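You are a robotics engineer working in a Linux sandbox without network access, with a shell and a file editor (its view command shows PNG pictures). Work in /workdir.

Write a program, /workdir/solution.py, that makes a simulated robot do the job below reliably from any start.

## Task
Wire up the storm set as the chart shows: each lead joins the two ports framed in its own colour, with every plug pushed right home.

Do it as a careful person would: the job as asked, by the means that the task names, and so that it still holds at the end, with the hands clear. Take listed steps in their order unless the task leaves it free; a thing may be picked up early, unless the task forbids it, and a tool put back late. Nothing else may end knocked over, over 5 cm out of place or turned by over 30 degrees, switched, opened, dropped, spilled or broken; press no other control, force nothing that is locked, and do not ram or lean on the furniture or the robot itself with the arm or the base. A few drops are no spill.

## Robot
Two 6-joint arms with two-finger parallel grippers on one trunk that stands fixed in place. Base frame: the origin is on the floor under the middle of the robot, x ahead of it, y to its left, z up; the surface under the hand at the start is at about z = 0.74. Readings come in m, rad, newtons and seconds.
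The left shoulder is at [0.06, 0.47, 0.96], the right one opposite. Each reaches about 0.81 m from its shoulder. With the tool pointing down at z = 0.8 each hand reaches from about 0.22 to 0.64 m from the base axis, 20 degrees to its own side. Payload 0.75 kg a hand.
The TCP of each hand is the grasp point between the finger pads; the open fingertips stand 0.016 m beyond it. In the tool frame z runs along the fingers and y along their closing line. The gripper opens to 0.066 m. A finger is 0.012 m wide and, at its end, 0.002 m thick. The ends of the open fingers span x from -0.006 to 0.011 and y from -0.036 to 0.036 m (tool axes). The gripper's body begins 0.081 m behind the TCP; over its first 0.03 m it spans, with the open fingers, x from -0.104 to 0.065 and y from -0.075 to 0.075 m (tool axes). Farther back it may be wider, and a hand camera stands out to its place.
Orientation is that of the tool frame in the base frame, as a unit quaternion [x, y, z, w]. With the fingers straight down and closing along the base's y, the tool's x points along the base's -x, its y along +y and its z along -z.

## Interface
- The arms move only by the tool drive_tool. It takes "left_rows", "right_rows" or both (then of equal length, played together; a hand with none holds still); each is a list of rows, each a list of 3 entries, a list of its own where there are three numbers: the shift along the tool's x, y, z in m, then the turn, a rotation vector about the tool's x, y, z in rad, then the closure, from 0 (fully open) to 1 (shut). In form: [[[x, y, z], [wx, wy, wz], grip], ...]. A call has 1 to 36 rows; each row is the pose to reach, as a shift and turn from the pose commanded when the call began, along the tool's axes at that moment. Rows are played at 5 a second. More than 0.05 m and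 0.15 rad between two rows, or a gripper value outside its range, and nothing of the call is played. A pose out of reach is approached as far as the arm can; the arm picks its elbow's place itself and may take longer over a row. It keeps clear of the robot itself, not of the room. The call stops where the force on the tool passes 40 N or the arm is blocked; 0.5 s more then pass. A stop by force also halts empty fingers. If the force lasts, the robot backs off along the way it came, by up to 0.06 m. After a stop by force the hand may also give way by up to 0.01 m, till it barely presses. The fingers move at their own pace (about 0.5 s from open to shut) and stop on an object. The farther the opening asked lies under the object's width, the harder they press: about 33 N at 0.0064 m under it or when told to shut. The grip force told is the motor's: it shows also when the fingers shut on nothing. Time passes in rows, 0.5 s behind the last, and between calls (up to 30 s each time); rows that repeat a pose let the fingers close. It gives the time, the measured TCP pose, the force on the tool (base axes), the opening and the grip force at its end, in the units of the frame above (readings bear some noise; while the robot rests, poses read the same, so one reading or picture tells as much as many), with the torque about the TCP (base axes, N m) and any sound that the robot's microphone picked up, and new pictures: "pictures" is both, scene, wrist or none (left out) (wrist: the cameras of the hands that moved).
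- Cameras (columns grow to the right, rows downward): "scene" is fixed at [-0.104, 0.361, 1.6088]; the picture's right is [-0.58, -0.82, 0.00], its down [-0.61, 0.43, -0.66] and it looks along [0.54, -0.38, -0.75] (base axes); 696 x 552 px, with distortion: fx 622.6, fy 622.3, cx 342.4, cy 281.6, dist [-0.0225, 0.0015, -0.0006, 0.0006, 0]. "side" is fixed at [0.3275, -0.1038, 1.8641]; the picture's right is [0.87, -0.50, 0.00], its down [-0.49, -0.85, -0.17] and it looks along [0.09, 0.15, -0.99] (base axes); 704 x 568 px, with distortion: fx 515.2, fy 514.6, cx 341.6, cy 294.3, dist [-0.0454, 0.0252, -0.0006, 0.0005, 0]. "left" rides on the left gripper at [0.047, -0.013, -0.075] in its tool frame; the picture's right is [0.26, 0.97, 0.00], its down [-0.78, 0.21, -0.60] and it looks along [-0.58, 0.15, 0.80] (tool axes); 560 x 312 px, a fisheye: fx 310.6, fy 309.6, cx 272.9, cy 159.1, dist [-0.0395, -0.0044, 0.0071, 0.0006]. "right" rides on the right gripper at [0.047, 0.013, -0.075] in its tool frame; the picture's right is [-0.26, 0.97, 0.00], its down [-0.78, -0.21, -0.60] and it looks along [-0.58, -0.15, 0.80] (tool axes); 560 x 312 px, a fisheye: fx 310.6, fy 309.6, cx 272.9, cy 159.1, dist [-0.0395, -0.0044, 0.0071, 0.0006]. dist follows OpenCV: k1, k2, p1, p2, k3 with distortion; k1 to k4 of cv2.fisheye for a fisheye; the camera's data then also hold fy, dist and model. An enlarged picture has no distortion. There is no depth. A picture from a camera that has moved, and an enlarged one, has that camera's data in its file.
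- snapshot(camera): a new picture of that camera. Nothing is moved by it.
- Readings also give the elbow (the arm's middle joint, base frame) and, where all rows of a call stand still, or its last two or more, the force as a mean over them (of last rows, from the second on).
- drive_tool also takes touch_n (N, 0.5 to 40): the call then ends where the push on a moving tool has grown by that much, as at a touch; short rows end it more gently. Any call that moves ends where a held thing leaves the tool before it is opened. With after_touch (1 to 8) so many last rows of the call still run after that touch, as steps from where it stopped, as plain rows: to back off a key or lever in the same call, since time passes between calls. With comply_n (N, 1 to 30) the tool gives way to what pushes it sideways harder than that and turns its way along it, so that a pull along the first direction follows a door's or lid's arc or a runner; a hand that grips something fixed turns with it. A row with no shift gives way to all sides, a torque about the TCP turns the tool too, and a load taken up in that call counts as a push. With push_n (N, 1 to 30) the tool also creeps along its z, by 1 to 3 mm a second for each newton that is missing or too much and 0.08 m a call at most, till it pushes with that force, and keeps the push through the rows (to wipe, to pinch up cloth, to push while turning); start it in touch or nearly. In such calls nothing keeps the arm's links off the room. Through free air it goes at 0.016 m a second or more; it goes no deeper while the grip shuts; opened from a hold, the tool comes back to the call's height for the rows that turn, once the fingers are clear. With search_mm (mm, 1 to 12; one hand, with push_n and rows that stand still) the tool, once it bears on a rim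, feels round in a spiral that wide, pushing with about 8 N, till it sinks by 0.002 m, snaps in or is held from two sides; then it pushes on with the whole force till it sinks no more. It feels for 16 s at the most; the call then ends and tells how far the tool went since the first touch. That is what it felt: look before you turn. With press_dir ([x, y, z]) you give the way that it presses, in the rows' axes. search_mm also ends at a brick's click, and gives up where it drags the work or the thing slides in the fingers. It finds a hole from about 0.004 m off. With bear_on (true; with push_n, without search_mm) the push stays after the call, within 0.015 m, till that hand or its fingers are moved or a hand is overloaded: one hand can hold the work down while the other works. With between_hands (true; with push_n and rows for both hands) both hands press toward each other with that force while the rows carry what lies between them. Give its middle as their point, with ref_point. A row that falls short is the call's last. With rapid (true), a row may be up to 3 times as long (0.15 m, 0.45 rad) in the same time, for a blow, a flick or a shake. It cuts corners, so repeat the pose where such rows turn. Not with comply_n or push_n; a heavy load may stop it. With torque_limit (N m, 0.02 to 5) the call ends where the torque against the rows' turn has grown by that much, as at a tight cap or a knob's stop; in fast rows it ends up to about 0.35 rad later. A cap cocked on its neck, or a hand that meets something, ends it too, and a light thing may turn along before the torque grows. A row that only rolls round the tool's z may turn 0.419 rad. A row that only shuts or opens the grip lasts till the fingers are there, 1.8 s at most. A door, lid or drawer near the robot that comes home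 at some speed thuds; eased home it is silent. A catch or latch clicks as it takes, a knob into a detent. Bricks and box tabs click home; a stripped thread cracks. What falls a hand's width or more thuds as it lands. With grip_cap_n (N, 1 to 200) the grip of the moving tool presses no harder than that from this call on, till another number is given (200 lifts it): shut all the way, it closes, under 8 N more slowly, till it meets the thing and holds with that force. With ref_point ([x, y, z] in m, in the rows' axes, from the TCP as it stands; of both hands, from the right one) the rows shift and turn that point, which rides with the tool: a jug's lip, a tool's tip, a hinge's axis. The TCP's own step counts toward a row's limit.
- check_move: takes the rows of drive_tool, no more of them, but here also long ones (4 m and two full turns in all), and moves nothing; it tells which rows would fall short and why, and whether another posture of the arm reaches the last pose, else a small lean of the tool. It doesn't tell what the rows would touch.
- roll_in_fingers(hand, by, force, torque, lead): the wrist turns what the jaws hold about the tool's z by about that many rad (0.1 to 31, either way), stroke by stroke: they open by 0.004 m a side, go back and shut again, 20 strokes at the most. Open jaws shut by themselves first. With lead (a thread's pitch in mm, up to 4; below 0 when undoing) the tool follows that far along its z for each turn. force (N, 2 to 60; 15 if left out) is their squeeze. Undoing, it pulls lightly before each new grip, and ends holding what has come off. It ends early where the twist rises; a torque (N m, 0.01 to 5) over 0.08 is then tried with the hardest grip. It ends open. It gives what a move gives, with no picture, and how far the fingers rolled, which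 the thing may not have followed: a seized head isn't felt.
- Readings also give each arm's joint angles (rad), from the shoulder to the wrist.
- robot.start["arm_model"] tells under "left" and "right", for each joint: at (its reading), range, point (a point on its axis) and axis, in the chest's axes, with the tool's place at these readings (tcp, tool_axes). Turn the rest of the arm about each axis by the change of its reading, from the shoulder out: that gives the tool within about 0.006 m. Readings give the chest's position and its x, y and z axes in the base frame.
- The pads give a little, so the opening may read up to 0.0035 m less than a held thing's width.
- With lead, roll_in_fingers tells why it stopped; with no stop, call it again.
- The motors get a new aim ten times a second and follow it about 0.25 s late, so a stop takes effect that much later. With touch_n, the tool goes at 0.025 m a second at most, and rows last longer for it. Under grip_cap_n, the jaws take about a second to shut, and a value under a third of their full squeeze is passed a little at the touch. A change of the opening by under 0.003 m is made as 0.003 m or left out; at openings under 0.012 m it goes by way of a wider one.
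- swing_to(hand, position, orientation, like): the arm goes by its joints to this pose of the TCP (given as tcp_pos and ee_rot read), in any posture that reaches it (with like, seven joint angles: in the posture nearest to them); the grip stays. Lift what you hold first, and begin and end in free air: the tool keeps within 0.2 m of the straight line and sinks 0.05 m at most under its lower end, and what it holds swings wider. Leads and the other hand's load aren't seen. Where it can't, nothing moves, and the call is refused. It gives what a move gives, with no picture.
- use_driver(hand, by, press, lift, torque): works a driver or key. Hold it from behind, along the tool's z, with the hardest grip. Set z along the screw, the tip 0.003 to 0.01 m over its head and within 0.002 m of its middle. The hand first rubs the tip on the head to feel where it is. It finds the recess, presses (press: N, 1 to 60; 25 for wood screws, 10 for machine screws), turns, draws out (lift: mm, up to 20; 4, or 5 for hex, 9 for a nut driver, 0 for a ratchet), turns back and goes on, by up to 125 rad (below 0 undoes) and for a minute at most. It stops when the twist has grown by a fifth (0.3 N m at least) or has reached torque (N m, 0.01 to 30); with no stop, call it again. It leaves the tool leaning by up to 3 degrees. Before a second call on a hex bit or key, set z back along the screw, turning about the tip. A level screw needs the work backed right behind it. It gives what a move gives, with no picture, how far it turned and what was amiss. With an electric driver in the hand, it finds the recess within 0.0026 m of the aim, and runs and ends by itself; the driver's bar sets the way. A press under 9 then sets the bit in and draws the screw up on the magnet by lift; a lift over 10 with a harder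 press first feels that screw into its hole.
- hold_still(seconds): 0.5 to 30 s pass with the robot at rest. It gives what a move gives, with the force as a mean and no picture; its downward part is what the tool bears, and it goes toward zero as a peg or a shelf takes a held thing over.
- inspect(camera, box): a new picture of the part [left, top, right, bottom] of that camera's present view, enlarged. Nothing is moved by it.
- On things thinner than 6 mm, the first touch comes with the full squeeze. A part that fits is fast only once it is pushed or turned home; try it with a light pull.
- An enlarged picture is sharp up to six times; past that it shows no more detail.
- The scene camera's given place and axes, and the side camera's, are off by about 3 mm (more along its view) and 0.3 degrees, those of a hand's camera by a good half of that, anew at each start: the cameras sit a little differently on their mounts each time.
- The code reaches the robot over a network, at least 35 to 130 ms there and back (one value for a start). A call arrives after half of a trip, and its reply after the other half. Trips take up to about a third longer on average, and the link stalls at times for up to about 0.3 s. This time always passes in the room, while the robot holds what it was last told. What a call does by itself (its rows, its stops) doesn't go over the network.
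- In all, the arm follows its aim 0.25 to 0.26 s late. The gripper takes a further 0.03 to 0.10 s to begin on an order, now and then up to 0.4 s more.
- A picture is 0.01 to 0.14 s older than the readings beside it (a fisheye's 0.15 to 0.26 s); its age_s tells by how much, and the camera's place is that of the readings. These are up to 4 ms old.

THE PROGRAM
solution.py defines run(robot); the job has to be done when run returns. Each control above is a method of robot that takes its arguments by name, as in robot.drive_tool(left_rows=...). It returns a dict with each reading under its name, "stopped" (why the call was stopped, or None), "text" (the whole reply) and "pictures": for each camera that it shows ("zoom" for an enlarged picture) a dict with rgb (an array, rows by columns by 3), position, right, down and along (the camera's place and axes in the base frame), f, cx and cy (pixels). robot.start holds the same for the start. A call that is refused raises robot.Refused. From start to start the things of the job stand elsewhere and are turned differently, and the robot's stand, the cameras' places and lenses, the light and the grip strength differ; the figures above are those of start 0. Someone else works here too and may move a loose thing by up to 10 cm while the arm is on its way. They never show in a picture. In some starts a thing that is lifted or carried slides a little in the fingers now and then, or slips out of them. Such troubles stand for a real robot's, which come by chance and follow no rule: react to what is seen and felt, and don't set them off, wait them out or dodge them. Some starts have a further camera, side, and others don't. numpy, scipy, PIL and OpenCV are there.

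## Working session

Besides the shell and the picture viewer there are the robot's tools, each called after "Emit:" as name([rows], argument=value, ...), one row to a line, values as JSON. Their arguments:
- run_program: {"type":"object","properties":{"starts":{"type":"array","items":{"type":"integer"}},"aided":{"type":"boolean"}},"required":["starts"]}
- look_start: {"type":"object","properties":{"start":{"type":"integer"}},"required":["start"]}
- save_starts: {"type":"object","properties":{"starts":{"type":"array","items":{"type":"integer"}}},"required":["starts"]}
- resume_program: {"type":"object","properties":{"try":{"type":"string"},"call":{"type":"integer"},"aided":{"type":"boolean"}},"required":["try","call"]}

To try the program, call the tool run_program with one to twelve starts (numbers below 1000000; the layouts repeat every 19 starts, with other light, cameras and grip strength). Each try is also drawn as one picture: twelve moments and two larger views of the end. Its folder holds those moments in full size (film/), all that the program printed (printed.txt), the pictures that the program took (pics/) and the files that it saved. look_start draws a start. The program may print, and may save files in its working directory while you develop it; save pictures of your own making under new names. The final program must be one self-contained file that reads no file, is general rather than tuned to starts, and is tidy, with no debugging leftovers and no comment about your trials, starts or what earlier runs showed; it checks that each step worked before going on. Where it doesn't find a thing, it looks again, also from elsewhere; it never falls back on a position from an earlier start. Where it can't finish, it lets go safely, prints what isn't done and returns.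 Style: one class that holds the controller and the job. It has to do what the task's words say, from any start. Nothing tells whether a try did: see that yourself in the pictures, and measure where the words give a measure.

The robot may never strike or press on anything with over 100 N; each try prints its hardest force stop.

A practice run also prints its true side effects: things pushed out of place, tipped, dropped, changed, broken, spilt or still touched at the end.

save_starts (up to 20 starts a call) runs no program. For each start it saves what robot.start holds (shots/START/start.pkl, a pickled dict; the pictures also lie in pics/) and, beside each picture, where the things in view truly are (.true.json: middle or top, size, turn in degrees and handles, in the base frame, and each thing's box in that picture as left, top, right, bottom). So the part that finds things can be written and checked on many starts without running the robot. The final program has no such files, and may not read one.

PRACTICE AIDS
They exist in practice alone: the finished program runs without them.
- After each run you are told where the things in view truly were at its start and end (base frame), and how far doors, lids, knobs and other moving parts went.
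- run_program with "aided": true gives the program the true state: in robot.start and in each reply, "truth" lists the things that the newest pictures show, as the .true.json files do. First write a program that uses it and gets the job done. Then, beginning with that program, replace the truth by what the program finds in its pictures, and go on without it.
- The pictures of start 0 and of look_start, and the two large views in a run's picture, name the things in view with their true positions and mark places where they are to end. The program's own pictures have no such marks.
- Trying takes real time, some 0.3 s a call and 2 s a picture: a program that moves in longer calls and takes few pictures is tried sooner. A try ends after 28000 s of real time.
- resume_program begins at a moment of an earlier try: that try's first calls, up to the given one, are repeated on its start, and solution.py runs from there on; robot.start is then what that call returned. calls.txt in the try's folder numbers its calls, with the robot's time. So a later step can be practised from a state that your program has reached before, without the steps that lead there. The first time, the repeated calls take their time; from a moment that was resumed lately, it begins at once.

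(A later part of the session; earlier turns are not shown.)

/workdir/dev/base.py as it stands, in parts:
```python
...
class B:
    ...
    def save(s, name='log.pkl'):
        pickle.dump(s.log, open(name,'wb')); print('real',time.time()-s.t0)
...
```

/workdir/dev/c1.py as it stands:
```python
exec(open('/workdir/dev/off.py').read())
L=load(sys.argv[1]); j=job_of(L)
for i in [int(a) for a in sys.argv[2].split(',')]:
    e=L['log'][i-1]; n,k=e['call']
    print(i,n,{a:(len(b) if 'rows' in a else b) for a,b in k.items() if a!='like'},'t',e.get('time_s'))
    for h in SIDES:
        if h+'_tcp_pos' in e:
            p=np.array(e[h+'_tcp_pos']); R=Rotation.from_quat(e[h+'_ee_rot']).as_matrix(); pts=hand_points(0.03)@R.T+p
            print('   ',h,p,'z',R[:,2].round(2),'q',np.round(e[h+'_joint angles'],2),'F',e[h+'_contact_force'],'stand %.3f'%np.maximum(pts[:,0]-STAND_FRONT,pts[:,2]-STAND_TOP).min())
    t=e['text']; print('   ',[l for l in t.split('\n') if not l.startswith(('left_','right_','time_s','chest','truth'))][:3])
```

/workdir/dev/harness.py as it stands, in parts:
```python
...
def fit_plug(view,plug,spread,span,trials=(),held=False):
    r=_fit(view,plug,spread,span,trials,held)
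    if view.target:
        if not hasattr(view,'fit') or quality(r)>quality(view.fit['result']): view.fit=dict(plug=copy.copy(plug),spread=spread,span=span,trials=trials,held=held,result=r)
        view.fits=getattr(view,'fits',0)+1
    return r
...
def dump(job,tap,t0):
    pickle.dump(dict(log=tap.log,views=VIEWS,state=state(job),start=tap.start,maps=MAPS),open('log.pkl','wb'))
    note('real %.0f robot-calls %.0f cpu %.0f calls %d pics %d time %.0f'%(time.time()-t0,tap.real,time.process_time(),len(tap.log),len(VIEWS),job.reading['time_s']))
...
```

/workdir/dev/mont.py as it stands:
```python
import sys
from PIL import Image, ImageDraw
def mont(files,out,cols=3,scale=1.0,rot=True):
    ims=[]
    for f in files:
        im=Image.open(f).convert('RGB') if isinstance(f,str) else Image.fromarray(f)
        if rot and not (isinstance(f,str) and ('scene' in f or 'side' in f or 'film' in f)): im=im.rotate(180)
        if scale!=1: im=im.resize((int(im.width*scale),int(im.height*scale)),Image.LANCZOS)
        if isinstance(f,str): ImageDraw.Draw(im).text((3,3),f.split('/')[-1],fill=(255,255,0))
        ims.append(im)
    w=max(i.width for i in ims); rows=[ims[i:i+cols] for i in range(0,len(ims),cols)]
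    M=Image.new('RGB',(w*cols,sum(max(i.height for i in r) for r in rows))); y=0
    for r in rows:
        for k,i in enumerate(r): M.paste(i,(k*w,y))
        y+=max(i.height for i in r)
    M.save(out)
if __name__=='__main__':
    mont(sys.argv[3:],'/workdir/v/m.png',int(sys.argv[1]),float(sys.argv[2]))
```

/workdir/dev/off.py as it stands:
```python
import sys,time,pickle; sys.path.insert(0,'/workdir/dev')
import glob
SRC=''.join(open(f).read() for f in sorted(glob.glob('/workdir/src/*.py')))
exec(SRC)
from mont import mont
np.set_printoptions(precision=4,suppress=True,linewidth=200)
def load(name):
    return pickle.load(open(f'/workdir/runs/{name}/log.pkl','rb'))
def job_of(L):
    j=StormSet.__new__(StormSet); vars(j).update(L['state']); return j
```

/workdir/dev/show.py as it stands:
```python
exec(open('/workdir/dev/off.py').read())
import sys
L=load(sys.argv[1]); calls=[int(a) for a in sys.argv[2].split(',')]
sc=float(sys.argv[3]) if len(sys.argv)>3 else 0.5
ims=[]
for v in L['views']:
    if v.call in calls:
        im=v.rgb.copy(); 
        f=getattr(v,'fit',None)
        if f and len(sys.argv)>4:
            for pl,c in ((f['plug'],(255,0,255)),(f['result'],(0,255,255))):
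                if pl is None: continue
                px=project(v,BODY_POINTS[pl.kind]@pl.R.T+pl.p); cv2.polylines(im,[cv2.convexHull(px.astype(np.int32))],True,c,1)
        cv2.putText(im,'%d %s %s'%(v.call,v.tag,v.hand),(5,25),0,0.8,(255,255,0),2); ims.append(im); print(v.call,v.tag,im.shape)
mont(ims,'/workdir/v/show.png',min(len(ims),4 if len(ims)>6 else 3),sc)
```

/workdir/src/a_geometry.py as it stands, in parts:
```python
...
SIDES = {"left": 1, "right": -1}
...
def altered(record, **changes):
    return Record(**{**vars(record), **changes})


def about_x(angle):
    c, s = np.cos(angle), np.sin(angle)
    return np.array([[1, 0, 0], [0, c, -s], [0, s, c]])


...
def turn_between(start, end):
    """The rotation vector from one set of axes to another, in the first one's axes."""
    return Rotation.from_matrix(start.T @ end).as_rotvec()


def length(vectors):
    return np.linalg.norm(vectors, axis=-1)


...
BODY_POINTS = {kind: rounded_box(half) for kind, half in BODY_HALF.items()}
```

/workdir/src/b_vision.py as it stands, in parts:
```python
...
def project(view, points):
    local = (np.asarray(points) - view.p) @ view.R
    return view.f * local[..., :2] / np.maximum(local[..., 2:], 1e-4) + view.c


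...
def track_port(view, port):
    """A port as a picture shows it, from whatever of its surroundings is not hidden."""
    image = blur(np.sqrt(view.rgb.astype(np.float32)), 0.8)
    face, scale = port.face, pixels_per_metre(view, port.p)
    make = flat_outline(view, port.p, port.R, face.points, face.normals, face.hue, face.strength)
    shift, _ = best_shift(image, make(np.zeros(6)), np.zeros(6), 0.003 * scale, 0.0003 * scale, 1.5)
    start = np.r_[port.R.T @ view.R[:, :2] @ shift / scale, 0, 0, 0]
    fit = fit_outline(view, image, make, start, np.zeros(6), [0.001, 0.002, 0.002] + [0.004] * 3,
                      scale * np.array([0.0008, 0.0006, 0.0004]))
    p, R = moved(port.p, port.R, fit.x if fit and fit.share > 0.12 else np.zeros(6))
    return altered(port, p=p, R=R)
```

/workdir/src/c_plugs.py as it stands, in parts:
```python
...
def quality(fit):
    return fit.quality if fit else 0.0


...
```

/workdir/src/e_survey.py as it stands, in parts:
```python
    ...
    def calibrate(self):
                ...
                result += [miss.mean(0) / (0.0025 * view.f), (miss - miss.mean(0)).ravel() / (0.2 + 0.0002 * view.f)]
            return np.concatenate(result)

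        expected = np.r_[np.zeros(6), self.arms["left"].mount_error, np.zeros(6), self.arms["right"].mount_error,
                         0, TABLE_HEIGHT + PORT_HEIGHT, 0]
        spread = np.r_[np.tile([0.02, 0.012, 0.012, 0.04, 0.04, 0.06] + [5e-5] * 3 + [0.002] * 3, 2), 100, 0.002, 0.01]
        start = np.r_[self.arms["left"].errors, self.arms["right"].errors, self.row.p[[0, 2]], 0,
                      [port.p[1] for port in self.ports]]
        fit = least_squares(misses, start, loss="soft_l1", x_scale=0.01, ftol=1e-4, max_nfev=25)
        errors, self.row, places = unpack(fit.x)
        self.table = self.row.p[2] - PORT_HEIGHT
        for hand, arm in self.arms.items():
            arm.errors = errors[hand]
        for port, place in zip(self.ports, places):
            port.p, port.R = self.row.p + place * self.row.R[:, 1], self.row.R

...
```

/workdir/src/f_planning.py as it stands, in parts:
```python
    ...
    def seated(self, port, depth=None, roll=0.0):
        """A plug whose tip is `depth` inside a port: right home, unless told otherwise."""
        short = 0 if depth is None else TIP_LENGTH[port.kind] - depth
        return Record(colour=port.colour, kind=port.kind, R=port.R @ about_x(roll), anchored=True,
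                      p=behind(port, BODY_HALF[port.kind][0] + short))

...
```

```bash
cd /workdir && awk '$1>=364 && $1<=392' runs/013_start5/notes.txt | cut -c1-190; python3 dev/c1.py 013_start5 376,377,378 | cut -c1-260; echo; awk '$1>=352 && $1<=510' runs/013_start17/notes.txt | grep -v steer | cut -c1-170
```

```text
364       steer 1.0 r0  tip [1.4 -0.0 -0.1] F [-4.3, 3.3, 2.5] 
365       steer 4.4 r0 ff0.0 tip [2.4 -0.2 -0.2] F [-5.9, 4.8, 2.8] 
366       steer 5.4 r0 ff2.5 tip [4.8 0.1 -0.2] F [-9.4, 2.3, 3.5] 
367       steer 7.8 r0 ff5.0 tip [10.2 0.4 -0.2] F [-11.1, -3.0, 0.4] snap
371   short rr [-0.8] n1 [0.8 0.6 -0.2][0.1 -0.5 -1.4] q0.90 z783.7
373 HANDLE yr  t504 d103 y96 yaw-30 port150 try2 f1  
373   take left t42 r0 b0 l0 c0.12
375     close n1 [0.5 -0.1 2.0][-0.2 -1.4 -0.9] q0.93 z749.6
377     at grasp, tool miss [1.4 -1.3 -0.1] F [-6.2, 5.4, 7.3]
378       STOP stopped in row 1 (left hand): the force on the tool passed its limit at 40 N (the readings are from after the 
378 SETBACK stopped in row 1 (left hand): the force on the tool passed its limit at 40 N (the readings are from after the stop); the ['close_on', 'close_on', 'set_fingers', 'set_fingers', 'p
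385 HANDLE yr  t521 d102 y96 yaw-32 port150 try3 f2  
385   DRAG left t0 r0 at [-41.1 41.5 12.2] by [45.0 77.9 0.0] c0.33
388     at grasp, tool miss [-0.7 2.7 -0.8] F [0.8, -2.2, 1.9]
389     width [2.9] F [0.4, -0.6, 4.9] want grip [4.8 -0.0 13.5]
376 drive_tool {'left_rows': 2} t 508.6
    left [0.324  0.1239 0.7755] z [ 0.61 -0.29 -0.74] q [ 1.12  0.5   0.    2.21 -1.95  0.47  2.54] F [-2.3, 3.0, 1.9] stand 0.023
    right [ 0.2566 -0.4358  0.946 ] z [-0.18 -0.1  -0.98] q [ 0.23 -0.31  0.    2.3  -0.06  1.35  0.2 ] F [0.0, 0.0, -0.1] stand 0.089
    ["left joints allow a turn about the tool's z of: [1.745, -0.524]"]
377 drive_tool {'left_rows': 4} t 510.0
    left [0.3377 0.1139 0.7615] z [ 0.61 -0.29 -0.73] q [ 1.09  0.57  0.    2.15 -2.02  0.47  2.58] F [-6.2, 5.4, 7.3] stand 0.033
    right [ 0.2566 -0.4358  0.946 ] z [-0.18 -0.1  -0.98] q [ 0.23 -0.31  0.    2.3  -0.06  1.35  0.2 ] F [0.7, 1.0, -0.5] stand 0.089
    ["left joints allow a turn about the tool's z of: [5.585, -0.349]"]
378 drive_tool {'left_rows': 2} t 510.8
    left [0.3385 0.1136 0.7616] z [ 0.61 -0.3  -0.73] q [ 1.09  0.57  0.    2.15 -2.02  0.47  2.58] F [0.1, -0.8, 1.4] stand 0.033
    right [ 0.2566 -0.4358  0.946 ] z [-0.18 -0.1  -0.98] q [ 0.23 -0.31  0.    2.3  -0.06  1.35  0.2 ] F [0.7, 0.1, -0.5] stand 0.089
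    ["left joints allow a turn about the tool's z of: [5.585, -0.349]", 'stops so far: 1, the hardest at 40 N', 'stopped in row 1 (left hand): the force on the tool passed its limit at 40 N (the readings are from after the stop); the commanded pose is now the 

354   short gr [-0.3] n1 [0.3 0.5 -0.1][-14.4 -0.1 -1.6] q0.86 z781.9
356 HANDLE wf  t497 d20 y66 yaw60 port98 try4 f4 CORD COVERED
356   take left t30 r-24 b0 l0 c3.24
358     close n13 [0.4 -2.0 -1.8][-0.1 -0.2 0.2] q0.61 z749.8
360       HEARD pop
362     at grasp, tool miss [-1.3 -2.2 -1.8] F [4.9, -10.3, 0.5]
363     width [0.0] F [3.1, -4.5, -1.7] want grip [4.6 -0.0 15.4]
363 SETBACK the white plug is not between the fingers ['step', 'handle', 'handle', 'take', 'take', 'check_load']
366 CHECK
368   short gr [-0.5] n1 [0.5 0.6 -0.6][-13.5 0.1 -1.7] q0.88 z782.3
370   short br [0.2] n1 [-0.0 -0.1 0.1][-16.1 0.1 -3.0] q0.23 z782.8
372   short gf [-0.4] n1 [0.4 -0.3 -0.3][-0.3 -0.5 0.1] q0.93 z783.5
374   short bf GONE n1 None
376   short rr [0.3] n1 [-0.3 -0.2 -0.3][0.8 0.2 0.8] q0.93 z784.8
378   short rr [0.4] n1 [-0.4 -0.1 -0.3][14.6 -0.1 0.8] q0.94 z783.2
380   short yr [0.4] n1 [-0.4 0.3 -0.1][14.7 0.3 -0.5] q0.91 z782.5
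382   short yr [-1.1] n1 [1.1 0.2 -0.9][28.9 0.8 0.0] q0.97 z783.5
382 search lost ['bf']
398 HANDLE wr  t551 d180 y-209 yaw-136 port-108 try2 f0  
398   take right t42 r22 b0 l0 c2.02
400     close n1 [0.1 -4.2 5.2][-0.7 -1.1 -0.8] q0.97 z748.2
404     at grasp, tool miss [-0.1 0.4 -0.3] F [7.8, 8.1, 4.2]
405     width [12.8] F [2.7, 1.9, 4.2] want grip [4.4 -0.0 15.2]
406     lifted [12.8]  
410     grip True [2.8 -0.1 12.1] tilt 42.2 yaw -0.6 roll 1.0 q0.81 w [12.8]
410     port moved [0.1 0.1 -0.4] [0.1 0.4 0.0] tip [-17.9 -0.3 2.6]
412     grip True [2.4 -0.3 13.5] tilt 41.3 yaw -0.5 roll 1.1 q0.74 w [12.8]
412     port moved [0.0 0.3 -0.3] [-0.0 0.0 -0.0] tip [-4.8 0.6 1.1]
422   short wr [6.3] n1 [-6.3 0.1 0.7][-0.1 -1.1 0.6] q0.53 z782.6
422 AGAIN wr [6.3]
422   take right t42 r0 b0 l0 c0.00
424     close n13 [5.0 1.1 0.0][90.3 4.9 -5.1] q0.63 z782.0
426     at grasp, tool miss [-0.7 0.8 0.3] F [-4.0, -4.3, 1.8]
427     width [12.8] F [-6.7, -6.7, 5.1] want grip [3.2 0.0 13.8]
428     grip True [3.8 -1.0 13.8] tilt 45.1 yaw -1.9 roll -1.1 q0.82 w [12.8]
428     port moved [0.3 0.1 -0.7] [0.1 0.4 -0.0] tip [9.0 -1.0 -1.5]
433   NOSNAP
437   short wr [5.3] n1 [-5.3 0.2 0.1][-0.6 0.4 -0.1] q0.48 z782.5
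437 AGAIN wr [5.3]
437   take right t42 r0 b0 l0 c0.00
439     close n13 [5.1 0.0 0.8][-0.3 6.2 -0.3] q0.65 z781.7
441     at grasp, tool miss [-0.9 0.0 -0.2] F [-4.3, -4.2, 2.3]
442     width [12.8] F [-8.9, -7.7, 6.8] want grip [3.2 -0.0 13.8]
443     grip True [4.4 -0.8 14.7] tilt 44.6 yaw -1.6 roll -0.8 q0.77 w [12.8]
443     port moved [0.4 -0.0 -1.0] [0.0 0.4 0.0] tip [10.0 -1.1 -1.7]
447   NOSNAP
451   short wr [0.6] n1 [-0.6 0.1 -0.2][-0.3 -0.7 -0.1] q0.69 z782.1
451 search lost ['wf', 'bf']
465 HANDLE wf  t632 d20 y94 yaw86 port98 try5 f5 CORD 
465   take left t-15 r-36 b1 l0 c1.71
467     close n1 [-0.4 -2.6 0.0][-3.9 0.3 -0.4] q0.77 z749.3
471     at grasp, tool miss [-4.0 7.7 -10.8] F [-8.0, 0.3, 14.9]
472     width [5.6] F [-11.6, 4.0, 21.2] want grip [2.8 -0.0 15.7]
472 SETBACK the white plug is not between the fingers ['step', 'handle', 'handle', 'take', 'take', 'check_load']
473       STOP stopped in row 1 (left hand): the held thing left the tool; the commanded pose is now the measured one
476 search lost ['bf']
492 HANDLE wf  t667 d15 y91 yaw87 port98 try6 f6 CORD 
492   take left t-15 r-36 b1 l0 c3.09
494     close n1 [0.6 -0.4 -0.2][-3.1 -0.1 -0.7] q0.74 z749.6
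498     at grasp, tool miss [-3.1 8.4 -10.1] F [-5.8, 0.4, 16.7]
499     width [15.6] F [-3.3, -0.4, 18.8] want grip [2.8 0.0 15.7]
500       STOP stopped in row 4 (left hand): the held thing left the tool; the commanded pose is now the measured one
500 SETBACK stopped in row 4 (left hand): the held thing left the tool; the commanded pose is now the measured one ['lift', 'move', 'move', 'follow', 'play', 'take_in']
504 search lost ['bf']
```

```bash
cd /workdir && cat dev/maps.py; ls runs/013_start17 runs/013_start17/film | head -40
```

```text
exec(open('/workdir/dev/off.py').read())
import os
PAL=np.array([[240,210,0],[230,30,30],[255,255,255],[40,90,255],[20,190,60],[110,110,110],[40,40,40],[0,0,0]],np.uint8)
def draw(j,name):
    im=PAL[j.labels][::-1,::-1].copy()
    def px(p): i,k=map_cells(j.grid,np.array(p)); return (int(im.shape[1]-1-k),int(im.shape[0]-1-i))
    for p in j.ports: cv2.circle(im,px(p.p+0.012*X),7,PAL[COLOURS.index(p.colour)].tolist(),-1 if p.filled else 2)
    for p in j.plugs: cv2.line(im,px(p.p),px(p.p+0.03*p.R[:,0]),(255,0,255),1)
    cv2.putText(im,name,(5,20),0,0.7,(255,255,0),2)
    top=px([j.row.p[0]+0.03,0,0])[1]
    return im[max(top,0):top+200]
if __name__=='__main__':
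    ims=[]
    for r in sys.argv[1:]:
        L=load(r); j=job_of(L); j.plugs=[]; j.spans={}
        for p in j.ports: p.filled=False
        j.start_map([j.placed(v) for v in L['views'] if v.tag in('sweep','<listcomp>')][:8]); im=draw(j,r); cv2.putText(im,r[4:],(5,20),0,0.7,(255,255,0),2); ims.append(im)
    mont(ims,'/workdir/v/maps.png',2,0.8,rot=False)
runs/013_start17:
calls.txt
film
film.png
log.pkl
notes.txt
pics
printed.txt
solution.py

runs/013_start17/film:
00_0s.png
01_40s.png
02_92s.png
03_130s.png
04_185s.png
05_268s.png
06_418s.png
07_577s.png
08_711s.png
09_832s.png
10_1028s.png
11_1161s.png
```

```bash
cd /workdir && python3 dev/show.py 013_start17 422,437,451,370,358,821 0.6 1; cp v/show.png v/a.png; python3 dev/show.py 013_start13 324,364 0.6 1; cp v/show.png v/b.png; python3 dev/show.py 013_start11 608 0.6 1; python3 - <<'EOF'
from PIL import Image
a,b,c=[Image.open('/workdir/v/%s.png'%n) for n in ('a','b','show')]
im=Image.new('RGB',(a.width,a.height+b.height)); im.paste(a,(0,0)); im.paste(b,(0,a.height)); im.paste(c,(b.width,a.height)); im.save('/workdir/v/show.png')
EOF
```

```text
358 look_closely (560, 560, 3)
370 check_port (560, 560, 3)
422 check_port (560, 560, 3)
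437 check_port (560, 560, 3)
451 check_port (560, 560, 3)
821 check_port (560, 560, 3)
324 check_port (560, 560, 3)
364 check_port (560, 560, 3)
608 check_port (560, 560, 3)
```

View /workdir/v/show.png

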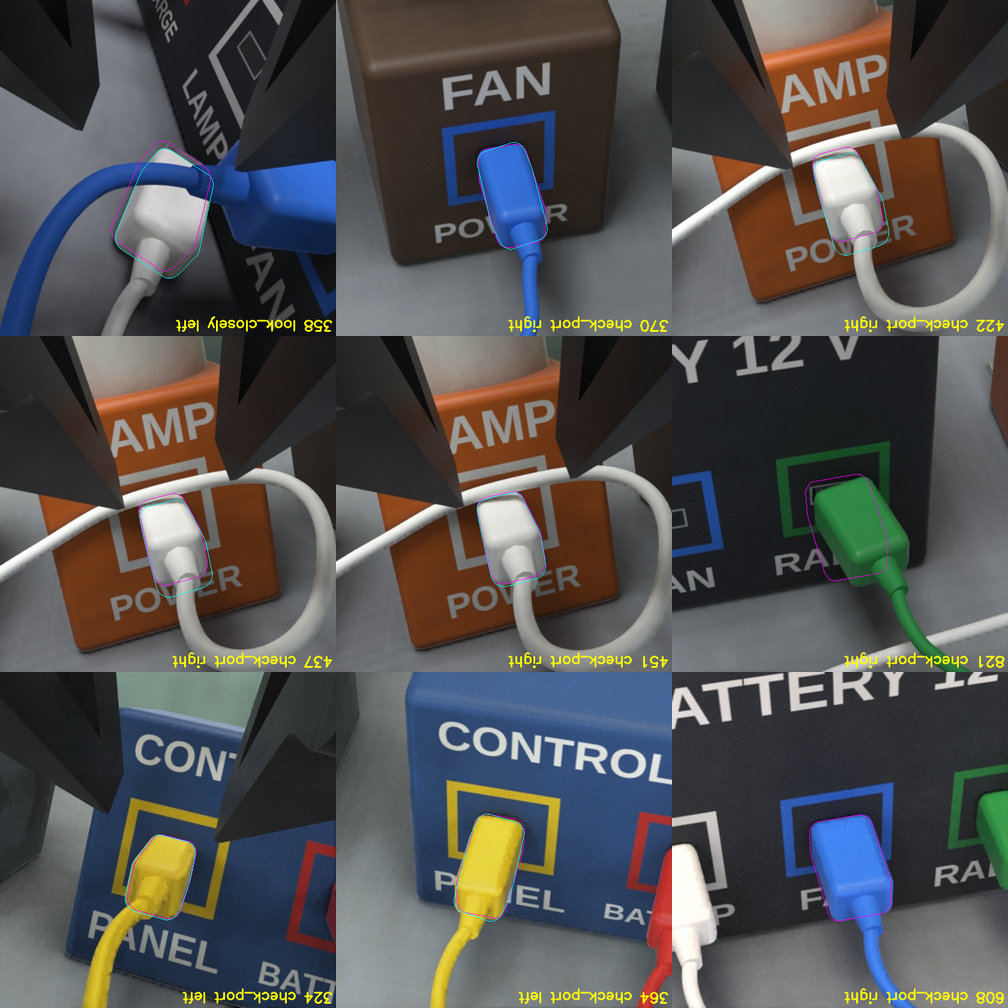

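```bash
cd /workdir && cat dev/c3.py; python3 - <<'EOF'
exec(open('/workdir/dev/off.py').read())
L=load('013_start17')
print([ (i+1,e.get('heard')) for i,e in enumerate(L['log']) if e.get('heard')])
last=None
for i,e in enumerate(L['log']):
    for t in e.get('truth') or []:
        if 'green flat' in str(t):
            s=str(t)
            if i>200 and str({k:v for k,v in t.items() if k not in('box','boxes')})!=last: print(i+1,s[:200])
            last=str({k:v for k,v in t.items() if k not in('box','boxes')})
L=load('013_start13')
for v in L['views'][-5:]:
    print(v.call,[(list(t.values())[:4]) for t in v.truth if 'plug' in str(t)])
EOF
awk '$1>=305 && $1<=324' runs/013_start13/notes.txt | cut -c1-140
```

```text
exec(open('/workdir/dev/off.py').read())
S={}; ims=[]
for r in sys.argv[1:]:
    L=load(r); j=job_of(L)
    for v in L['views'][::2]:
        if v.tag not in('sweep','look_down_on','<listcomp>') or v.target or not v.truth: continue
        v=j.placed(v); arm=j.arms[v.hand]; fm=finger_mask(v,moved(*arm.mount,arm.errors[6:])); frames=None
        for port in j.ports:
            if abs(port.p[1]-v.p[1])>0.06: continue
            there=any('plug' in t['name'] and length(np.array(t['centre'])-j.seated(port).p)<0.014 for t in v.truth)
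            home=j.seated(track_port(v,port))
            trials = [[-short, 0, 0, roll, 0, 0] for short in (0, 0.003, 0.006) for roll in (-0.5, -0.25, 0, 0.25, 0.5)]
            seen = fit_plug(v, home, [0.005, 0.0003, 0.0003, 0.4, 0.02, 0.02], 0.001, trials)
            if frames is None: frames=find_frames(v)
            fr=any(length(f.p-port.p)<0.01 for f in frames)
            S.setdefault((port.colour,there),[]).append([seen is not None,shows_colour(v,home),fr,(home.p-seen.p)@home.R[:,0]*1e3 if seen else np.nan,quality(seen)])
for k,a in sorted(S.items()):
    a=np.array(a,float); print(k,len(a),'fit %.2f colour %.2f frame %.2f'%tuple(a[:,:3].mean(0)),'short',np.round(np.nanpercentile(a[:,3],[0,50,100]),1) if a[:,0].any() else '', 'q',np.percentile(a[:,4],[0,50,100]).round(2))
[(60, 'snap'), (97, 'snap'), (137, 'snap'), (202, 'snap'), (225, 'snap'), (248, 'snap'), (312, 'snap'), (350, 'snap'), (360, 'pop'), (418, 'snap'), (809, 'snap')]
213 {'name': 'green flat plug', 'centre': [0.311, 0.053, 0.748], 'size': [0.018, 0.014, 0.047], 'yaw': 7.0, 'tilt': 90, 'foot_top_z': [0.74, 0.755]}
214 {'name': 'green flat plug', 'centre': [0.313, 0.019, 0.777], 'size': [0.018, 0.014, 0.047], 'yaw': 7.0, 'tilt': 90, 'foot_top_z': [0.77, 0.785]}
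215 {'name': 'green flat plug', 'centre': [0.461, -0.004, 0.802], 'size': [0.018, 0.014, 0.047], 'yaw': -90.0, 'tilt': 91, 'foot_top_z': [0.794, 0.81]}
216 {'name': 'green flat plug', 'centre': [0.483, -0.007, 0.782], 'size': [0.018, 0.014, 0.047], 'yaw': -90.0, 'tilt': 91, 'foot_top_z': [0.774, 0.789]}
218 {'name': 'green flat plug', 'centre': [0.493, -0.006, 0.779], 'size': [0.018, 0.014, 0.047], 'yaw': -90.0, 'tilt': 89, 'foot_top_z': [0.772, 0.787]}
220 {'name': 'green flat plug', 'centre': [0.497, -0.006, 0.78], 'size': [0.018, 0.014, 0.047], 'yaw': -89.0, 'tilt': 90, 'foot_top_z': [0.773, 0.788]}
221 {'name': 'green flat plug', 'centre': [0.499, -0.006, 0.78], 'size': [0.018, 0.014, 0.047], 'yaw': -90.0, 'tilt': 90, 'foot_top_z': [0.773, 0.787]}
222 {'name': 'green flat plug', 'centre': [0.501, -0.006, 0.78], 'size': [0.018, 0.014, 0.047], 'yaw': -89.0, 'tilt': 91, 'foot_top_z': [0.772, 0.787]}
223 {'name': 'green flat plug', 'centre': [0.502, -0.005, 0.78], 'size': [0.018, 0.014, 0.047], 'yaw': -89.0, 'tilt': 91, 'foot_top_z': [0.772, 0.787]}
224 {'name': 'green flat plug', 'centre': [0.505, -0.005, 0.78], 'size': [0.018, 0.014, 0.047], 'yaw': -89.0, 'tilt': 91, 'foot_top_z': [0.772, 0.787]}
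225 {'name': 'green flat plug', 'centre': [0.51, -0.006, 0.78], 'size': [0.018, 0.014, 0.047], 'yaw': -90.0, 'tilt': 91, 'foot_top_z': [0.773, 0.787]}
226 {'name': 'green flat plug', 'centre': [0.51, -0.005, 0.78], 'size': [0.018, 0.014, 0.047], 'yaw': -90.0, 'tilt': 90, 'foot_top_z': [0.773, 0.787]}
348 {'name': 'green flat plug', 'centre': [0.51, -0.006, 0.78], 'size': [0.018, 0.014, 0.047], 'yaw': -90.0, 'tilt': 90, 'foot_top_z': [0.773, 0.787]}
360 {'name': 'green flat plug', 'centre': [0.51, -0.005, 0.78], 'size': [0.018, 0.014, 0.047], 'yaw': -90.0, 'tilt': 90, 'foot_top_z': [0.773, 0.787]}
548 {'name': 'green flat plug', 'centre': [0.51, -0.006, 0.78], 'size': [0.018, 0.014, 0.047], 'yaw': -90.0, 'tilt': 90, 'foot_top_z': [0.773, 0.787]}
551 {'name': 'green flat plug', 'centre': [0.51, -0.005, 0.78], 'size': [0.018, 0.014, 0.047], 'yaw': -90.0, 'tilt': 90, 'foot_top_z': [0.773, 0.787]}
556 {'name': 'green flat plug', 'centre': [0.51, -0.007, 0.78], 'size': [0.018, 0.014, 0.047], 'yaw': -83.0, 'tilt': 90, 'foot_top_z': [0.773, 0.787]}
557 {'name': 'green flat plug', 'centre': [0.509, -0.009, 0.78], 'size': [0.018, 0.014, 0.047], 'yaw': -80.0, 'tilt': 91, 'foot_top_z': [0.772, 0.787]}
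558 {'name': 'green flat plug', 'centre': [0.509, -0.009, 0.779], 'size': [0.018, 0.014, 0.047], 'yaw': -79.0, 'tilt': 92, 'foot_top_z': [0.771, 0.787]}
559 {'name': 'green flat plug', 'centre': [0.509, -0.009, 0.779], 'size': [0.018, 0.014, 0.047], 'yaw': -77.0, 'tilt': 94, 'foot_top_z': [0.77, 0.787]}
560 {'name': 'green flat plug', 'centre': [0.508, -0.009, 0.779], 'size': [0.018, 0.014, 0.047], 'yaw': -77.0, 'tilt': 93, 'foot_top_z': [0.77, 0.787]}
594 {'name': 'green flat plug', 'centre': [0.508, -0.009, 0.779], 'size': [0.018, 0.014, 0.047], 'yaw': -78.0, 'tilt': 93, 'foot_top_z': [0.771, 0.787]}
596 {'name': 'green flat plug', 'centre': [0.508, -0.01, 0.779], 'size': [0.018, 0.014, 0.047], 'yaw': -77.0, 'tilt': 92, 'foot_top_z': [0.771, 0.787]}
607 {'name': 'green flat plug', 'centre': [0.508, -0.009, 0.779], 'size': [0.018, 0.014, 0.047], 'yaw': -77.0, 'tilt': 92, 'foot_top_z': [0.771, 0.787]}
608 {'name': 'green flat plug', 'centre': [0.508, -0.009, 0.779], 'size': [0.018, 0.014, 0.047], 'yaw': -77.0, 'tilt': 92, 'foot_top_z': [0.772, 0.787]}
683 {'name': 'green flat plug', 'centre': [0.508, -0.009, 0.779], 'size': [0.018, 0.014, 0.047], 'yaw': -78.0, 'tilt': 92, 'foot_top_z': [0.772, 0.787]}
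789 {'name': 'green flat plug', 'centre': [0.508, -0.009, 0.779], 'size': [0.018, 0.014, 0.047], 'yaw': -78.0, 'tilt': 91, 'foot_top_z': [0.772, 0.787]}
358 [['yellow round plug', [0.461, 0.315, 0.78], [0.014, 0.014, 0.048], -90.0], ['yellow round plug', [0.46, 0.202, 0.78], [0.014, 0.014, 0.048], -91.0], ['red round plug', [0.46, 0.148, 0.78], [0.014, 0.014, 0.048], -90.0], ['red round plug', [0.461, 0.055, 0.78], [0.014, 0.014, 0.048], -91.0], ['white flat plug', [0.46, -0.005, 0.78], [0.018, 0.014, 0.047], -90.0], ['white round plug', [0.461, -0.21, 0.78], [0.014, 0.014, 0.048], -90.0], ['blue flat plug', [0.46, -0.055, 0.78], [0.018, 0.014, 0.047], -90.0], ['blue round plug', [0.46, -0.315, 0.78], [0.014, 0.014, 0.048], -90.0], ['green flat plug', [0.46, -0.106, 0.78], [0.018, 0.014, 0.047], -89.0], ['green round plug', [0.46, -0.425, 0.78], [0.014, 0.014, 0.048], -90.0]]
360 [['yellow round plug', [0.461, 0.315, 0.78], [0.014, 0.014, 0.048], -90.0], ['yellow round plug', [0.46, 0.202, 0.78], [0.014, 0.014, 0.048], -91.0], ['red round plug', [0.46, 0.148, 0.78], [0.014, 0.014, 0.048], -90.0], ['red round plug', [0.461, 0.055, 0.78], [0.014, 0.014, 0.048], -91.0], ['white flat plug', [0.46, -0.005, 0.78], [0.018, 0.014, 0.047], -90.0], ['white round plug', [0.461, -0.21, 0.78], [0.014, 0.014, 0.048], -90.0], ['blue flat plug', [0.46, -0.055, 0.78], [0.018, 0.014, 0.047], -90.0], ['blue round plug', [0.46, -0.315, 0.78], [0.014, 0.014, 0.048], -90.0], ['green flat plug', [0.46, -0.106, 0.78], [0.018, 0.014, 0.047], -89.0], ['green round plug', [0.46, -0.425, 0.78], [0.014, 0.014, 0.048], -90.0]]
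362 [['yellow round plug', [0.461, 0.315, 0.78], [0.014, 0.014, 0.048], -90.0], ['yellow round plug', [0.46, 0.202, 0.78], [0.014, 0.014, 0.048], -91.0], ['red round plug', [0.46, 0.148, 0.78], [0.014, 0.014, 0.048], -90.0], ['red round plug', [0.461, 0.055, 0.78], [0.014, 0.014, 0.048], -91.0], ['white flat plug', [0.46, -0.005, 0.78], [0.018, 0.014, 0.047], -90.0], ['white round plug', [0.461, -0.21, 0.78], [0.014, 0.014, 0.048], -90.0], ['blue flat plug', [0.46, -0.055, 0.78], [0.018, 0.014, 0.047], -90.0], ['blue round plug', [0.46, -0.315, 0.78], [0.014, 0.014, 0.048], -90.0], ['green flat plug', [0.46, -0.106, 0.78], [0.018, 0.014, 0.047], -89.0], ['green round plug', [0.46, -0.425, 0.78], [0.014, 0.014, 0.048], -90.0]]
364 [['yellow round plug', [0.461, 0.315, 0.78], [0.014, 0.014, 0.048], -90.0], ['yellow round plug', [0.46, 0.202, 0.78], [0.014, 0.014, 0.048], -91.0], ['red round plug', [0.46, 0.148, 0.78], [0.014, 0.014, 0.048], -90.0], ['red round plug', [0.461, 0.055, 0.78], [0.014, 0.014, 0.048], -91.0], ['white flat plug', [0.46, -0.005, 0.78], [0.018, 0.014, 0.047], -90.0], ['white round plug', [0.461, -0.21, 0.78], [0.014, 0.014, 0.048], -90.0], ['blue flat plug', [0.46, -0.055, 0.78], [0.018, 0.014, 0.047], -90.0], ['blue round plug', [0.46, -0.315, 0.78], [0.014, 0.014, 0.048], -90.0], ['green flat plug', [0.46, -0.106, 0.78], [0.018, 0.014, 0.047], -89.0], ['green round plug', [0.46, -0.425, 0.78], [0.014, 0.014, 0.048], -90.0]]
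366 [['yellow round plug', [0.461, 0.315, 0.78], [0.014, 0.014, 0.048], -90.0], ['yellow round plug', [0.46, 0.202, 0.78], [0.014, 0.014, 0.048], -91.0], ['red round plug', [0.46, 0.148, 0.78], [0.014, 0.014, 0.048], -90.0], ['red round plug', [0.461, 0.055, 0.78], [0.014, 0.014, 0.048], -91.0], ['white flat plug', [0.46, -0.005, 0.78], [0.018, 0.014, 0.047], -90.0], ['white round plug', [0.461, -0.21, 0.78], [0.014, 0.014, 0.048], -90.0], ['blue flat plug', [0.46, -0.055, 0.78], [0.018, 0.014, 0.047], -90.0], ['blue round plug', [0.46, -0.315, 0.78], [0.014, 0.014, 0.048], -90.0], ['green flat plug', [0.46, -0.106, 0.78], [0.018, 0.014, 0.047], -89.0], ['green round plug', [0.46, -0.425, 0.78], [0.014, 0.014, 0.048], -90.0]]
305     close n1 [1.0 0.8 1.2][0.9 9.7 3.0] q0.85 z751.7
307     at grasp, tool miss [1.2 -0.2 1.5] F [-2.8, 2.8, 2.8]
308     width [13.0] F [-2.5, 2.4, 1.8] want grip [3.2 0.0 13.8]
309     lifted [13.0]  
311       steer -18.0 r0  tip [-19.1 -0.4 -0.7] F [-3.0, 1.9, 2.6] 
312     grip True [2.3 0.3 11.5] tilt 52.5 yaw 0.3 roll -0.5 q0.76 w [13.0]
312     port moved [0.4 -0.2 -0.2] [-0.0 -0.0 -0.0] tip [-20.7 0.2 -2.5]
313       steer -8.0 r0  tip [-9.2 -1.5 -1.9] F [1.5, -1.8, 1.6] 
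314     grip True [2.3 -0.1 11.1] tilt 52.8 yaw 0.6 roll -0.4 q0.69 w [13.0]
314     port moved [0.5 -0.0 0.0] [0.0 0.1 -0.0] tip [-10.1 -1.7 -1.8]
315       steer -5.0 r0  tip [-4.8 1.8 -0.9] F [-2.9, 3.0, 2.3] 
316       steer -2.0 r0  tip [-2.9 1.5 -1.1] F [-2.1, 2.3, 0.8] 
317       steer 1.0 r0  tip [0.6 0.2 -0.3] F [-8.5, 4.4, 7.6] 
318       steer 4.0 r0 ff0.0 tip [2.3 0.1 -0.1] F [-8.6, 6.1, 5.1] 
319       steer 5.3 r0 ff2.5 tip [4.8 -0.0 -0.0] F [-12.0, 2.0, 3.4] 
320       steer 7.8 r0 ff5.0 tip [8.6 0.3 0.3] F [-12.2, -1.9, 0.8] snap
324   short yr [2.1] n1 [-2.1 0.2 0.5][-0.1 0.3 -0.4] q0.87 z783.1
```

```bash
cd /workdir && grep -h SETBACK runs/01[123]_start*/notes.txt | sed 's/^ *[0-9]* //; s/\[.*//; s/\(white\|blue\|green\|red\|yellow\)/X/' | cut -c1-90 | sort | uniq -c | sort -rn; python3 - <<'EOF'
exec(open('/workdir/dev/off.py').read())
import os
names=set()
for r in sorted(glob.glob('/workdir/runs/01[23]_start*')):
    if not os.path.exists(r+'/log.pkl'): continue
    L=load(os.path.basename(r)); prev=None
    for i,e in enumerate(L['log']):
        T=e.get('truth')
        if not T or 'left_tcp_pos' not in e: continue
        names|={t['name'] for t in T}
        P=[(t['name'],np.array(t['centre'])) for t in T if 'lead' not in t['name'] and 'centre' in t]
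        held=any(e[h+'_gripper_force']>3 for h in SIDES)
        if prev and not held and not pheld:
            for n,p in P:
                d=[length(p-q) for m,q in prev if m==n]
                if d and len(d)==sum(m==n for m,_ in P) and min(d)>0.012 and min(length(p-e[h+'_tcp_pos']) for h in SIDES)>0.05: print(os.path.basename(r),i+1,n,p,'%.3f'%min(d))
        prev,pheld=P,held
print(names)
EOF
```

```text
     14 SETBACK the X cord is not between the fingers 
      8 SETBACK the X plug is not between the fingers 
      2 SETBACK stopped in row 4 (right hand): the force on the tool passed its limit at 40 N (the
      2 SETBACK it found no way there; nothing moved 
      1 SETBACK the X plug is not where it was seen 
      1 SETBACK the X plug and its port can't be made out 
      1 SETBACK stopped in row 4 (left hand): the held thing left the tool; the commanded pose is 
      1 SETBACK stopped in row 2 (right hand): the arm was blocked; the commanded pose is now the 
      1 SETBACK stopped in row 17 (right hand): the arm was blocked (hand on something outside); t
      1 SETBACK stopped in row 1 (left hand): the force on the tool passed its limit at 40 N (the 
      1 SETBACK an arm did not get where it was sent 
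      1 SETBACK a cord was caught with the X plug 
012_start0 79 blue flat plug [0.381 0.066 0.747] 0.030
012_start0 284 white flat plug [0.287 0.135 0.748] 0.017
012_start5 511 blue flat plug [ 0.321 -0.072  0.747] 0.017
013_start0 191 blue flat plug [0.433 0.025 0.747] 0.038
013_start0 205 blue flat plug [0.411 0.014 0.747] 0.055
013_start0 219 white flat plug [0.32  0.062 0.747] 0.020
013_start0 321 green flat plug [ 0.334 -0.013  0.747] 0.032
013_start11 73 white flat plug [0.323 0.063 0.747] 0.012
013_start11 282 red round plug [0.299 0.251 0.747] 0.025
013_start11 283 red round plug [0.291 0.26  0.747] 0.012
013_start13 267 yellow round plug [0.345 0.131 0.747] 0.064
013_start17 360 white round plug [ 0.34  -0.211  0.747] 0.028
013_start17 366 blue flat plug [0.506 0.1   0.763] 0.013
013_start17 600 blue flat plug [0.336 0.022 0.748] 0.030
013_start17 624 white flat plug [ 0.285 -0.15   0.749] 0.013
013_start17 624 blue flat plug [ 0.314 -0.113  0.747] 0.021
013_start17 712 blue flat plug [ 0.306 -0.227  0.747] 0.013
013_start17 766 white flat plug [ 0.405 -0.195  0.762] 0.013
013_start17 767 white flat plug [ 0.405 -0.213  0.748] 0.023
013_start2 55 white flat plug [0.387 0.019 0.747] 0.013
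013_start4 57 yellow round plug [0.332 0.42  0.748] 0.065
013_start5 315 yellow round plug [0.312 0.134 0.753] 0.013
013_start5 316 yellow round plug [0.301 0.126 0.747] 0.015
013_start5 329 red round plug [0.244 0.144 0.747] 0.026
013_start5 330 red round plug [0.233 0.156 0.747] 0.016
013_start5 347 yellow round plug [0.32  0.096 0.747] 0.045
013_start5 395 yellow round plug [0.365 0.193 0.758] 0.020
013_start5 396 yellow round plug [0.36  0.186 0.747] 0.014
013_start6 54 white flat plug [0.395 0.069 0.747] 0.015
013_start6 139 blue flat plug [ 0.37  -0.024  0.749] 0.022
{'green lead', 'wiring chart', 'yellow lead', 'white round plug', 'green round plug', 'red round plug', 'green flat plug', 'red lead', 'white flat plug', 'blue lead', 'yellow round plug', 'blue round plug', 'white lead', 'blue flat plug'}
```

```bash
cd /workdir && cp -r src src_013 && sed -i 's/np.zeros(6), 0.003 \* scale, 0.0003 \* scale, 1.5)/np.zeros(6), 0.008 * scale, 0.0003 * scale, 1.5)/' src/b_vision.py && sed -i 's/x_scale=0.01, ftol=1e-4, max_nfev=25)/x_scale=0.01, ftol=1e-6, max_nfev=100)/' src/e_survey.py && cat > dev/c7.py <<'EOF'
exec(open('/workdir/dev/off.py').read())
rows=[]
for run in sys.argv[1:]:
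    L=load(run); j=job_of(L)
    for v in L['views']:
        if v.tag!='check_port': continue
        port=min(j.ports,key=lambda p:length(p.p-v.target[0]))
        home=j.seated(track_port(v,port))
        rolls=np.linspace(-0.75,0.75,7) if port.kind=='round' else [0]
        snug=fit_plug(v,home,[0.0005,0.0003,0.0003,0.4,0.02,0.02],0.0005,[[0,0,0,r,0,0] for r in rolls])
        loose=fit_plug(v,home,[0.005,0.002,0.002,0.4,0.1,0.1],0.002,[[-s,-0.02*y,0,r,0,y] for s in (0.002,0.005,0.008) for r in rolls for y in (-0.2,0,0.2)])
        t=min((t for t in v.truth if t['name'].startswith(port.colour) and 'plug' in t['name']),key=lambda t:length(np.array(t['centre'])-home.p))
        face=round((j.row.p[0]-0.02)/0.05)*0.05+0.02
        rows.append((run,v.call,port.colour[0]+port.kind[0],round((face-0.01-t['centre'][0])*1e3),t['yaw'],quality(snug),quality(loose),length(snug.p-home.p)*1e3 if snug else -1,length(loose.p-home.p)*1e3 if loose else -1))
pickle.dump(rows,open('/tmp/c7_%s.pkl'%sys.argv[1],'wb'))
EOF
(python3 dev/c7.py 013_start{0,1,2,3,4,5} & python3 dev/c7.py 013_start{6,7,10,11,13,17}; wait); python3 - <<'EOF'
import pickle,numpy as np
R=pickle.load(open('/tmp/c7_013_start0.pkl','rb'))+pickle.load(open('/tmp/c7_013_start6.pkl','rb'))
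print(len(R))
for r in R:
    if abs(r[3])>1 or abs(r[4]+90)>5 or r[5]<0.55 or (r[8]>1.8 and r[6]>r[5]-0.05): print('%-12s %3d %s true %3d yaw %4.0f snug %.2f loose %.2f off %.1f %.1f'%r)
EOF
```

```text
260
013_start0   419 br true   0 yaw  -89 snug 0.23 loose 0.29 off 0.9 4.2
013_start0   434 yr true  -1 yaw  -90 snug 0.95 loose 0.95 off 1.0 2.9
013_start1   347 gr true  -1 yaw  -90 snug 0.88 loose 0.91 off 0.5 4.0
013_start1   349 br true   0 yaw  -90 snug 0.26 loose 0.93 off 0.1 1.9
013_start1   353 gf true   0 yaw  -89 snug 0.94 loose 0.94 off 0.9 2.2
013_start1   361 rr true  -1 yaw  -91 snug 0.32 loose 0.87 off 0.4 0.6
013_start2   320 wf true   0 yaw  -90 snug 0.79 loose 0.80 off 0.7 2.7
013_start2   322 rr true   0 yaw  -90 snug 0.93 loose 0.94 off 0.6 2.6
013_start2   667 gr true  -1 yaw  -89 snug 0.89 loose 0.90 off 0.4 2.6
013_start2   673 gf true   0 yaw  -89 snug 0.93 loose 0.93 off 0.7 2.3
013_start2   677 wf true   0 yaw  -90 snug 0.82 loose 0.83 off 0.7 2.9
013_start2   681 rr true  -1 yaw  -90 snug 0.94 loose 0.93 off 0.5 2.1
013_start2   685 yr true   0 yaw  -90 snug 0.88 loose 0.97 off 1.0 4.8
013_start3   111 wf true   3 yaw  -91 snug 0.85 loose 0.85 off 3.1 3.2
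013_start3   363 gr true  -1 yaw  -90 snug 0.91 loose 0.92 off 0.6 2.2
013_start3   365 br true  -1 yaw  -90 snug 0.32 loose 0.42 off 0.1 3.4
013_start3   374 rr true  -1 yaw  -90 snug 0.24 loose 0.91 off 0.3 2.5
013_start3   380 yr true  -1 yaw  -90 snug 0.91 loose 0.92 off 0.9 4.7
013_start4   504 gr true   0 yaw  -90 snug 0.86 loose 0.87 off 0.6 2.9
013_start4   506 br true  -1 yaw  -90 snug 0.25 loose 0.94 off 0.1 1.8
013_start4   510 gf true   0 yaw  -90 snug 0.93 loose 0.93 off 0.7 3.0
013_start4   511 bf true   0 yaw  -89 snug 0.96 loose 0.97 off 2.2 3.3
013_start4   513 rr true   0 yaw  -90 snug 0.31 loose 0.93 off 0.7 1.0
013_start4   517 yr true  -1 yaw  -90 snug 0.94 loose 0.95 off 0.4 2.7
013_start4   519 yr true  -1 yaw  -90 snug 0.92 loose 0.92 off 0.7 4.8
013_start5   114 yr true  -1 yaw  -90 snug 0.91 loose 0.91 off 1.5 1.9
013_start5   424 wr true   0 yaw  -89 snug 0.17 loose 0.88 off 0.7 0.9
013_start5   427 bf true   0 yaw  -90 snug 0.96 loose 0.96 off 1.6 2.3
013_start5   431 rr true  -1 yaw  -90 snug 0.94 loose 0.95 off 0.7 2.4
013_start5   433 rr true  -1 yaw  -91 snug 0.32 loose 0.94 off 0.6 1.0
013_start5   437 yr true  -1 yaw  -90 snug 0.94 loose 0.95 off 0.7 2.3
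013_start6   394 gr true  -1 yaw  -90 snug 0.93 loose 0.93 off 0.4 2.3
013_start6   396 br true  -1 yaw  -90 snug 0.93 loose 0.93 off 0.5 2.3
013_start6   398 wr true  -1 yaw  -90 snug 0.32 loose 0.88 off 0.5 1.0
013_start6   400 gf true   0 yaw  -88 snug 0.88 loose 0.88 off 0.9 2.0
013_start6   412 yr true  -1 yaw  -90 snug 0.93 loose 0.93 off 1.1 3.6
013_start7   344 br true  -1 yaw  -90 snug 0.91 loose 0.91 off 0.4 2.2
013_start7   348 gf true   0 yaw  -88 snug 0.87 loose 0.89 off 0.9 2.1
013_start7   354 rr true  -1 yaw  -90 snug 0.94 loose 0.93 off 0.7 3.1
013_start7   356 rr true   1 yaw  -90 snug 0.32 loose 0.92 off 0.9 1.3
013_start7   358 yr true  -1 yaw  -91 snug 0.32 loose 0.93 off 0.4 0.3
013_start7   360 yr true  -1 yaw  -90 snug 0.94 loose 0.93 off 1.0 3.8
013_start10  355 gr true  -1 yaw  -90 snug 0.91 loose 0.90 off 0.4 2.3
013_start10  357 br true  -1 yaw  -90 snug 0.90 loose 0.90 off 0.5 2.7
013_start10  367 rr true  -1 yaw  -90 snug 0.19 loose 0.93 off 0.3 0.6
013_start10  369 rr true   0 yaw  -90 snug 0.15 loose 0.93 off 0.4 1.7
013_start10  371 yr true  -1 yaw  -90 snug 0.23 loose 0.39 off 0.3 4.5
013_start10  373 yr true  -1 yaw  -90 snug 0.93 loose 0.94 off 0.7 4.0
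013_start11  513 wr true 125 yaw -151 snug 0.00 loose 0.00 off -1.0 -1.0
013_start11  515 gf true   0 yaw  -89 snug 0.89 loose 0.91 off 0.6 2.1
013_start11  519 rr true  -1 yaw  -90 snug 0.94 loose 0.93 off 0.7 2.4
013_start11  521 rr true  -1 yaw  -90 snug 0.28 loose 0.88 off 0.4 1.2
013_start11  525 yr true  -1 yaw  -90 snug 0.93 loose 0.94 off 1.1 4.0
013_start11  606 gf true   0 yaw  -89 snug 0.88 loose 0.88 off 0.5 2.2
013_start11  612 rr true  -1 yaw  -90 snug 0.94 loose 0.93 off 0.7 2.4
013_start11  614 rr true  -1 yaw  -90 snug 0.27 loose 0.87 off 0.4 1.1
013_start11  618 yr true  -1 yaw  -90 snug 0.93 loose 0.94 off 1.2 4.0
013_start13  324 yr true   0 yaw  -91 snug 0.87 loose 0.88 off 1.7 2.2
013_start13  351 br true   0 yaw  -90 snug 0.92 loose 0.92 off 0.7 2.2
013_start13  355 gf true   0 yaw  -89 snug 0.91 loose 0.91 off 0.9 1.9
013_start13  356 bf true   0 yaw  -90 snug 0.94 loose 0.95 off 1.4 1.9
013_start13  360 rr true  -1 yaw  -91 snug 0.25 loose 0.94 off 0.4 0.9
013_start13  362 rr true   0 yaw  -90 snug 0.27 loose 0.89 off 0.7 1.1
013_start13  364 yr true   0 yaw  -91 snug 0.24 loose 0.88 off 0.7 0.6
013_start13  366 yr true  -1 yaw  -90 snug 0.93 loose 0.93 off 0.7 3.2
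013_start17   64 yr true  -1 yaw  -90 snug 0.66 loose 0.68 off 0.8 3.8
013_start17  370 br true  -1 yaw  -90 snug 0.23 loose 0.93 off 0.1 1.2
013_start17  374 bf true   4 yaw  -38 snug 0.00 loose 0.00 off -1.0 -1.0
013_start17  382 yr true  -1 yaw  -90 snug 0.97 loose 0.97 off 1.1 3.3
013_start17  422 wr true   0 yaw  -90 snug 0.63 loose 0.63 off 2.0 1.8
013_start17  815 gr true   0 yaw  -93 snug 0.85 loose 0.85 off 1.2 2.1
013_start17  821 gf true   2 yaw  -78 snug 0.00 loose 0.94 off -1.0 4.4
013_start17  831 yr true  -1 yaw  -90 snug 0.96 loose 0.96 off 1.1 3.5
```

```bash
cd /workdir && cat > dev/c8.py <<'EOF'
exec(open('/workdir/dev/off.py').read())
ims=[]
for run,call in (('013_start1',349),('013_start1',361),('013_start10',371),('013_start0',419),('013_start11',608),('013_start3',365)):
    L=load(run); j=job_of(L); v=next(v for v in L['views'] if v.call==call)
    port=min(j.ports,key=lambda p:length(p.p-v.target[0])); home=j.seated(track_port(v,port))
    out=[]
    for r in np.linspace(-0.75,0.75,7):
        s=fit_plug(v,altered(home,R=home.R@about_x(r)),[0.0005,0.0003,0.0003,0.4,0.02,0.02],0.0005)
        out.append('%.2f'%quality(s))
    s=fit_plug(v,home,[0.0005,0.0003,0.0003,0.4,0.02,0.02],0.0005,[[0,0,0,r,0,0] for r in np.linspace(-0.75,0.75,7)])
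    print(run,call,out,quality(s),s and turn_between(home.R,s.R))
    im=v.rgb.copy()
    if s: px=project(v,BODY_POINTS[s.kind]@s.R.T+s.p); cv2.polylines(im,[cv2.convexHull(px.astype(np.int32))],True,(0,255,255),1)
    ims.append(im[130:430,130:430])
mont(ims,'/workdir/v/show.png',3,1.1)
EOF
python3 dev/c8.py
```

```text
013_start1 349 ['0.17', '0.22', '0.25', '0.93', '0.93', '0.93', '0.18'] 0.2594444475949911 [-0.2728 -0.0018 -0.0584]
013_start1 361 ['0.30', '0.87', '0.87', '0.87', '0.31', '0.31', '0.33'] 0.3169464725672328 [ 0.2452 -0.001   0.0413]
013_start10 371 ['0.14', '0.93', '0.93', '0.93', '0.23', '0.18', '0.15'] 0.2286594005707332 [ 0.2997 -0.0024  0.056 ]
013_start0 419 ['0.21', '0.24', '0.23', '0.93', '0.93', '0.93', '0.21'] 0.2304558653763918 [-0.2721 -0.0051 -0.0417]
013_start11 608 ['0.00', '0.24', '0.26', '0.94', '0.93', '0.93', '0.00'] 0.2781726016356487 [-0.2411  0.0072 -0.0479]
013_start3 365 ['0.27', '0.30', '0.33', '0.92', '0.92', '0.92', '0.29'] 0.3245593538651763 [-0.2428  0.0022 -0.0477]
```

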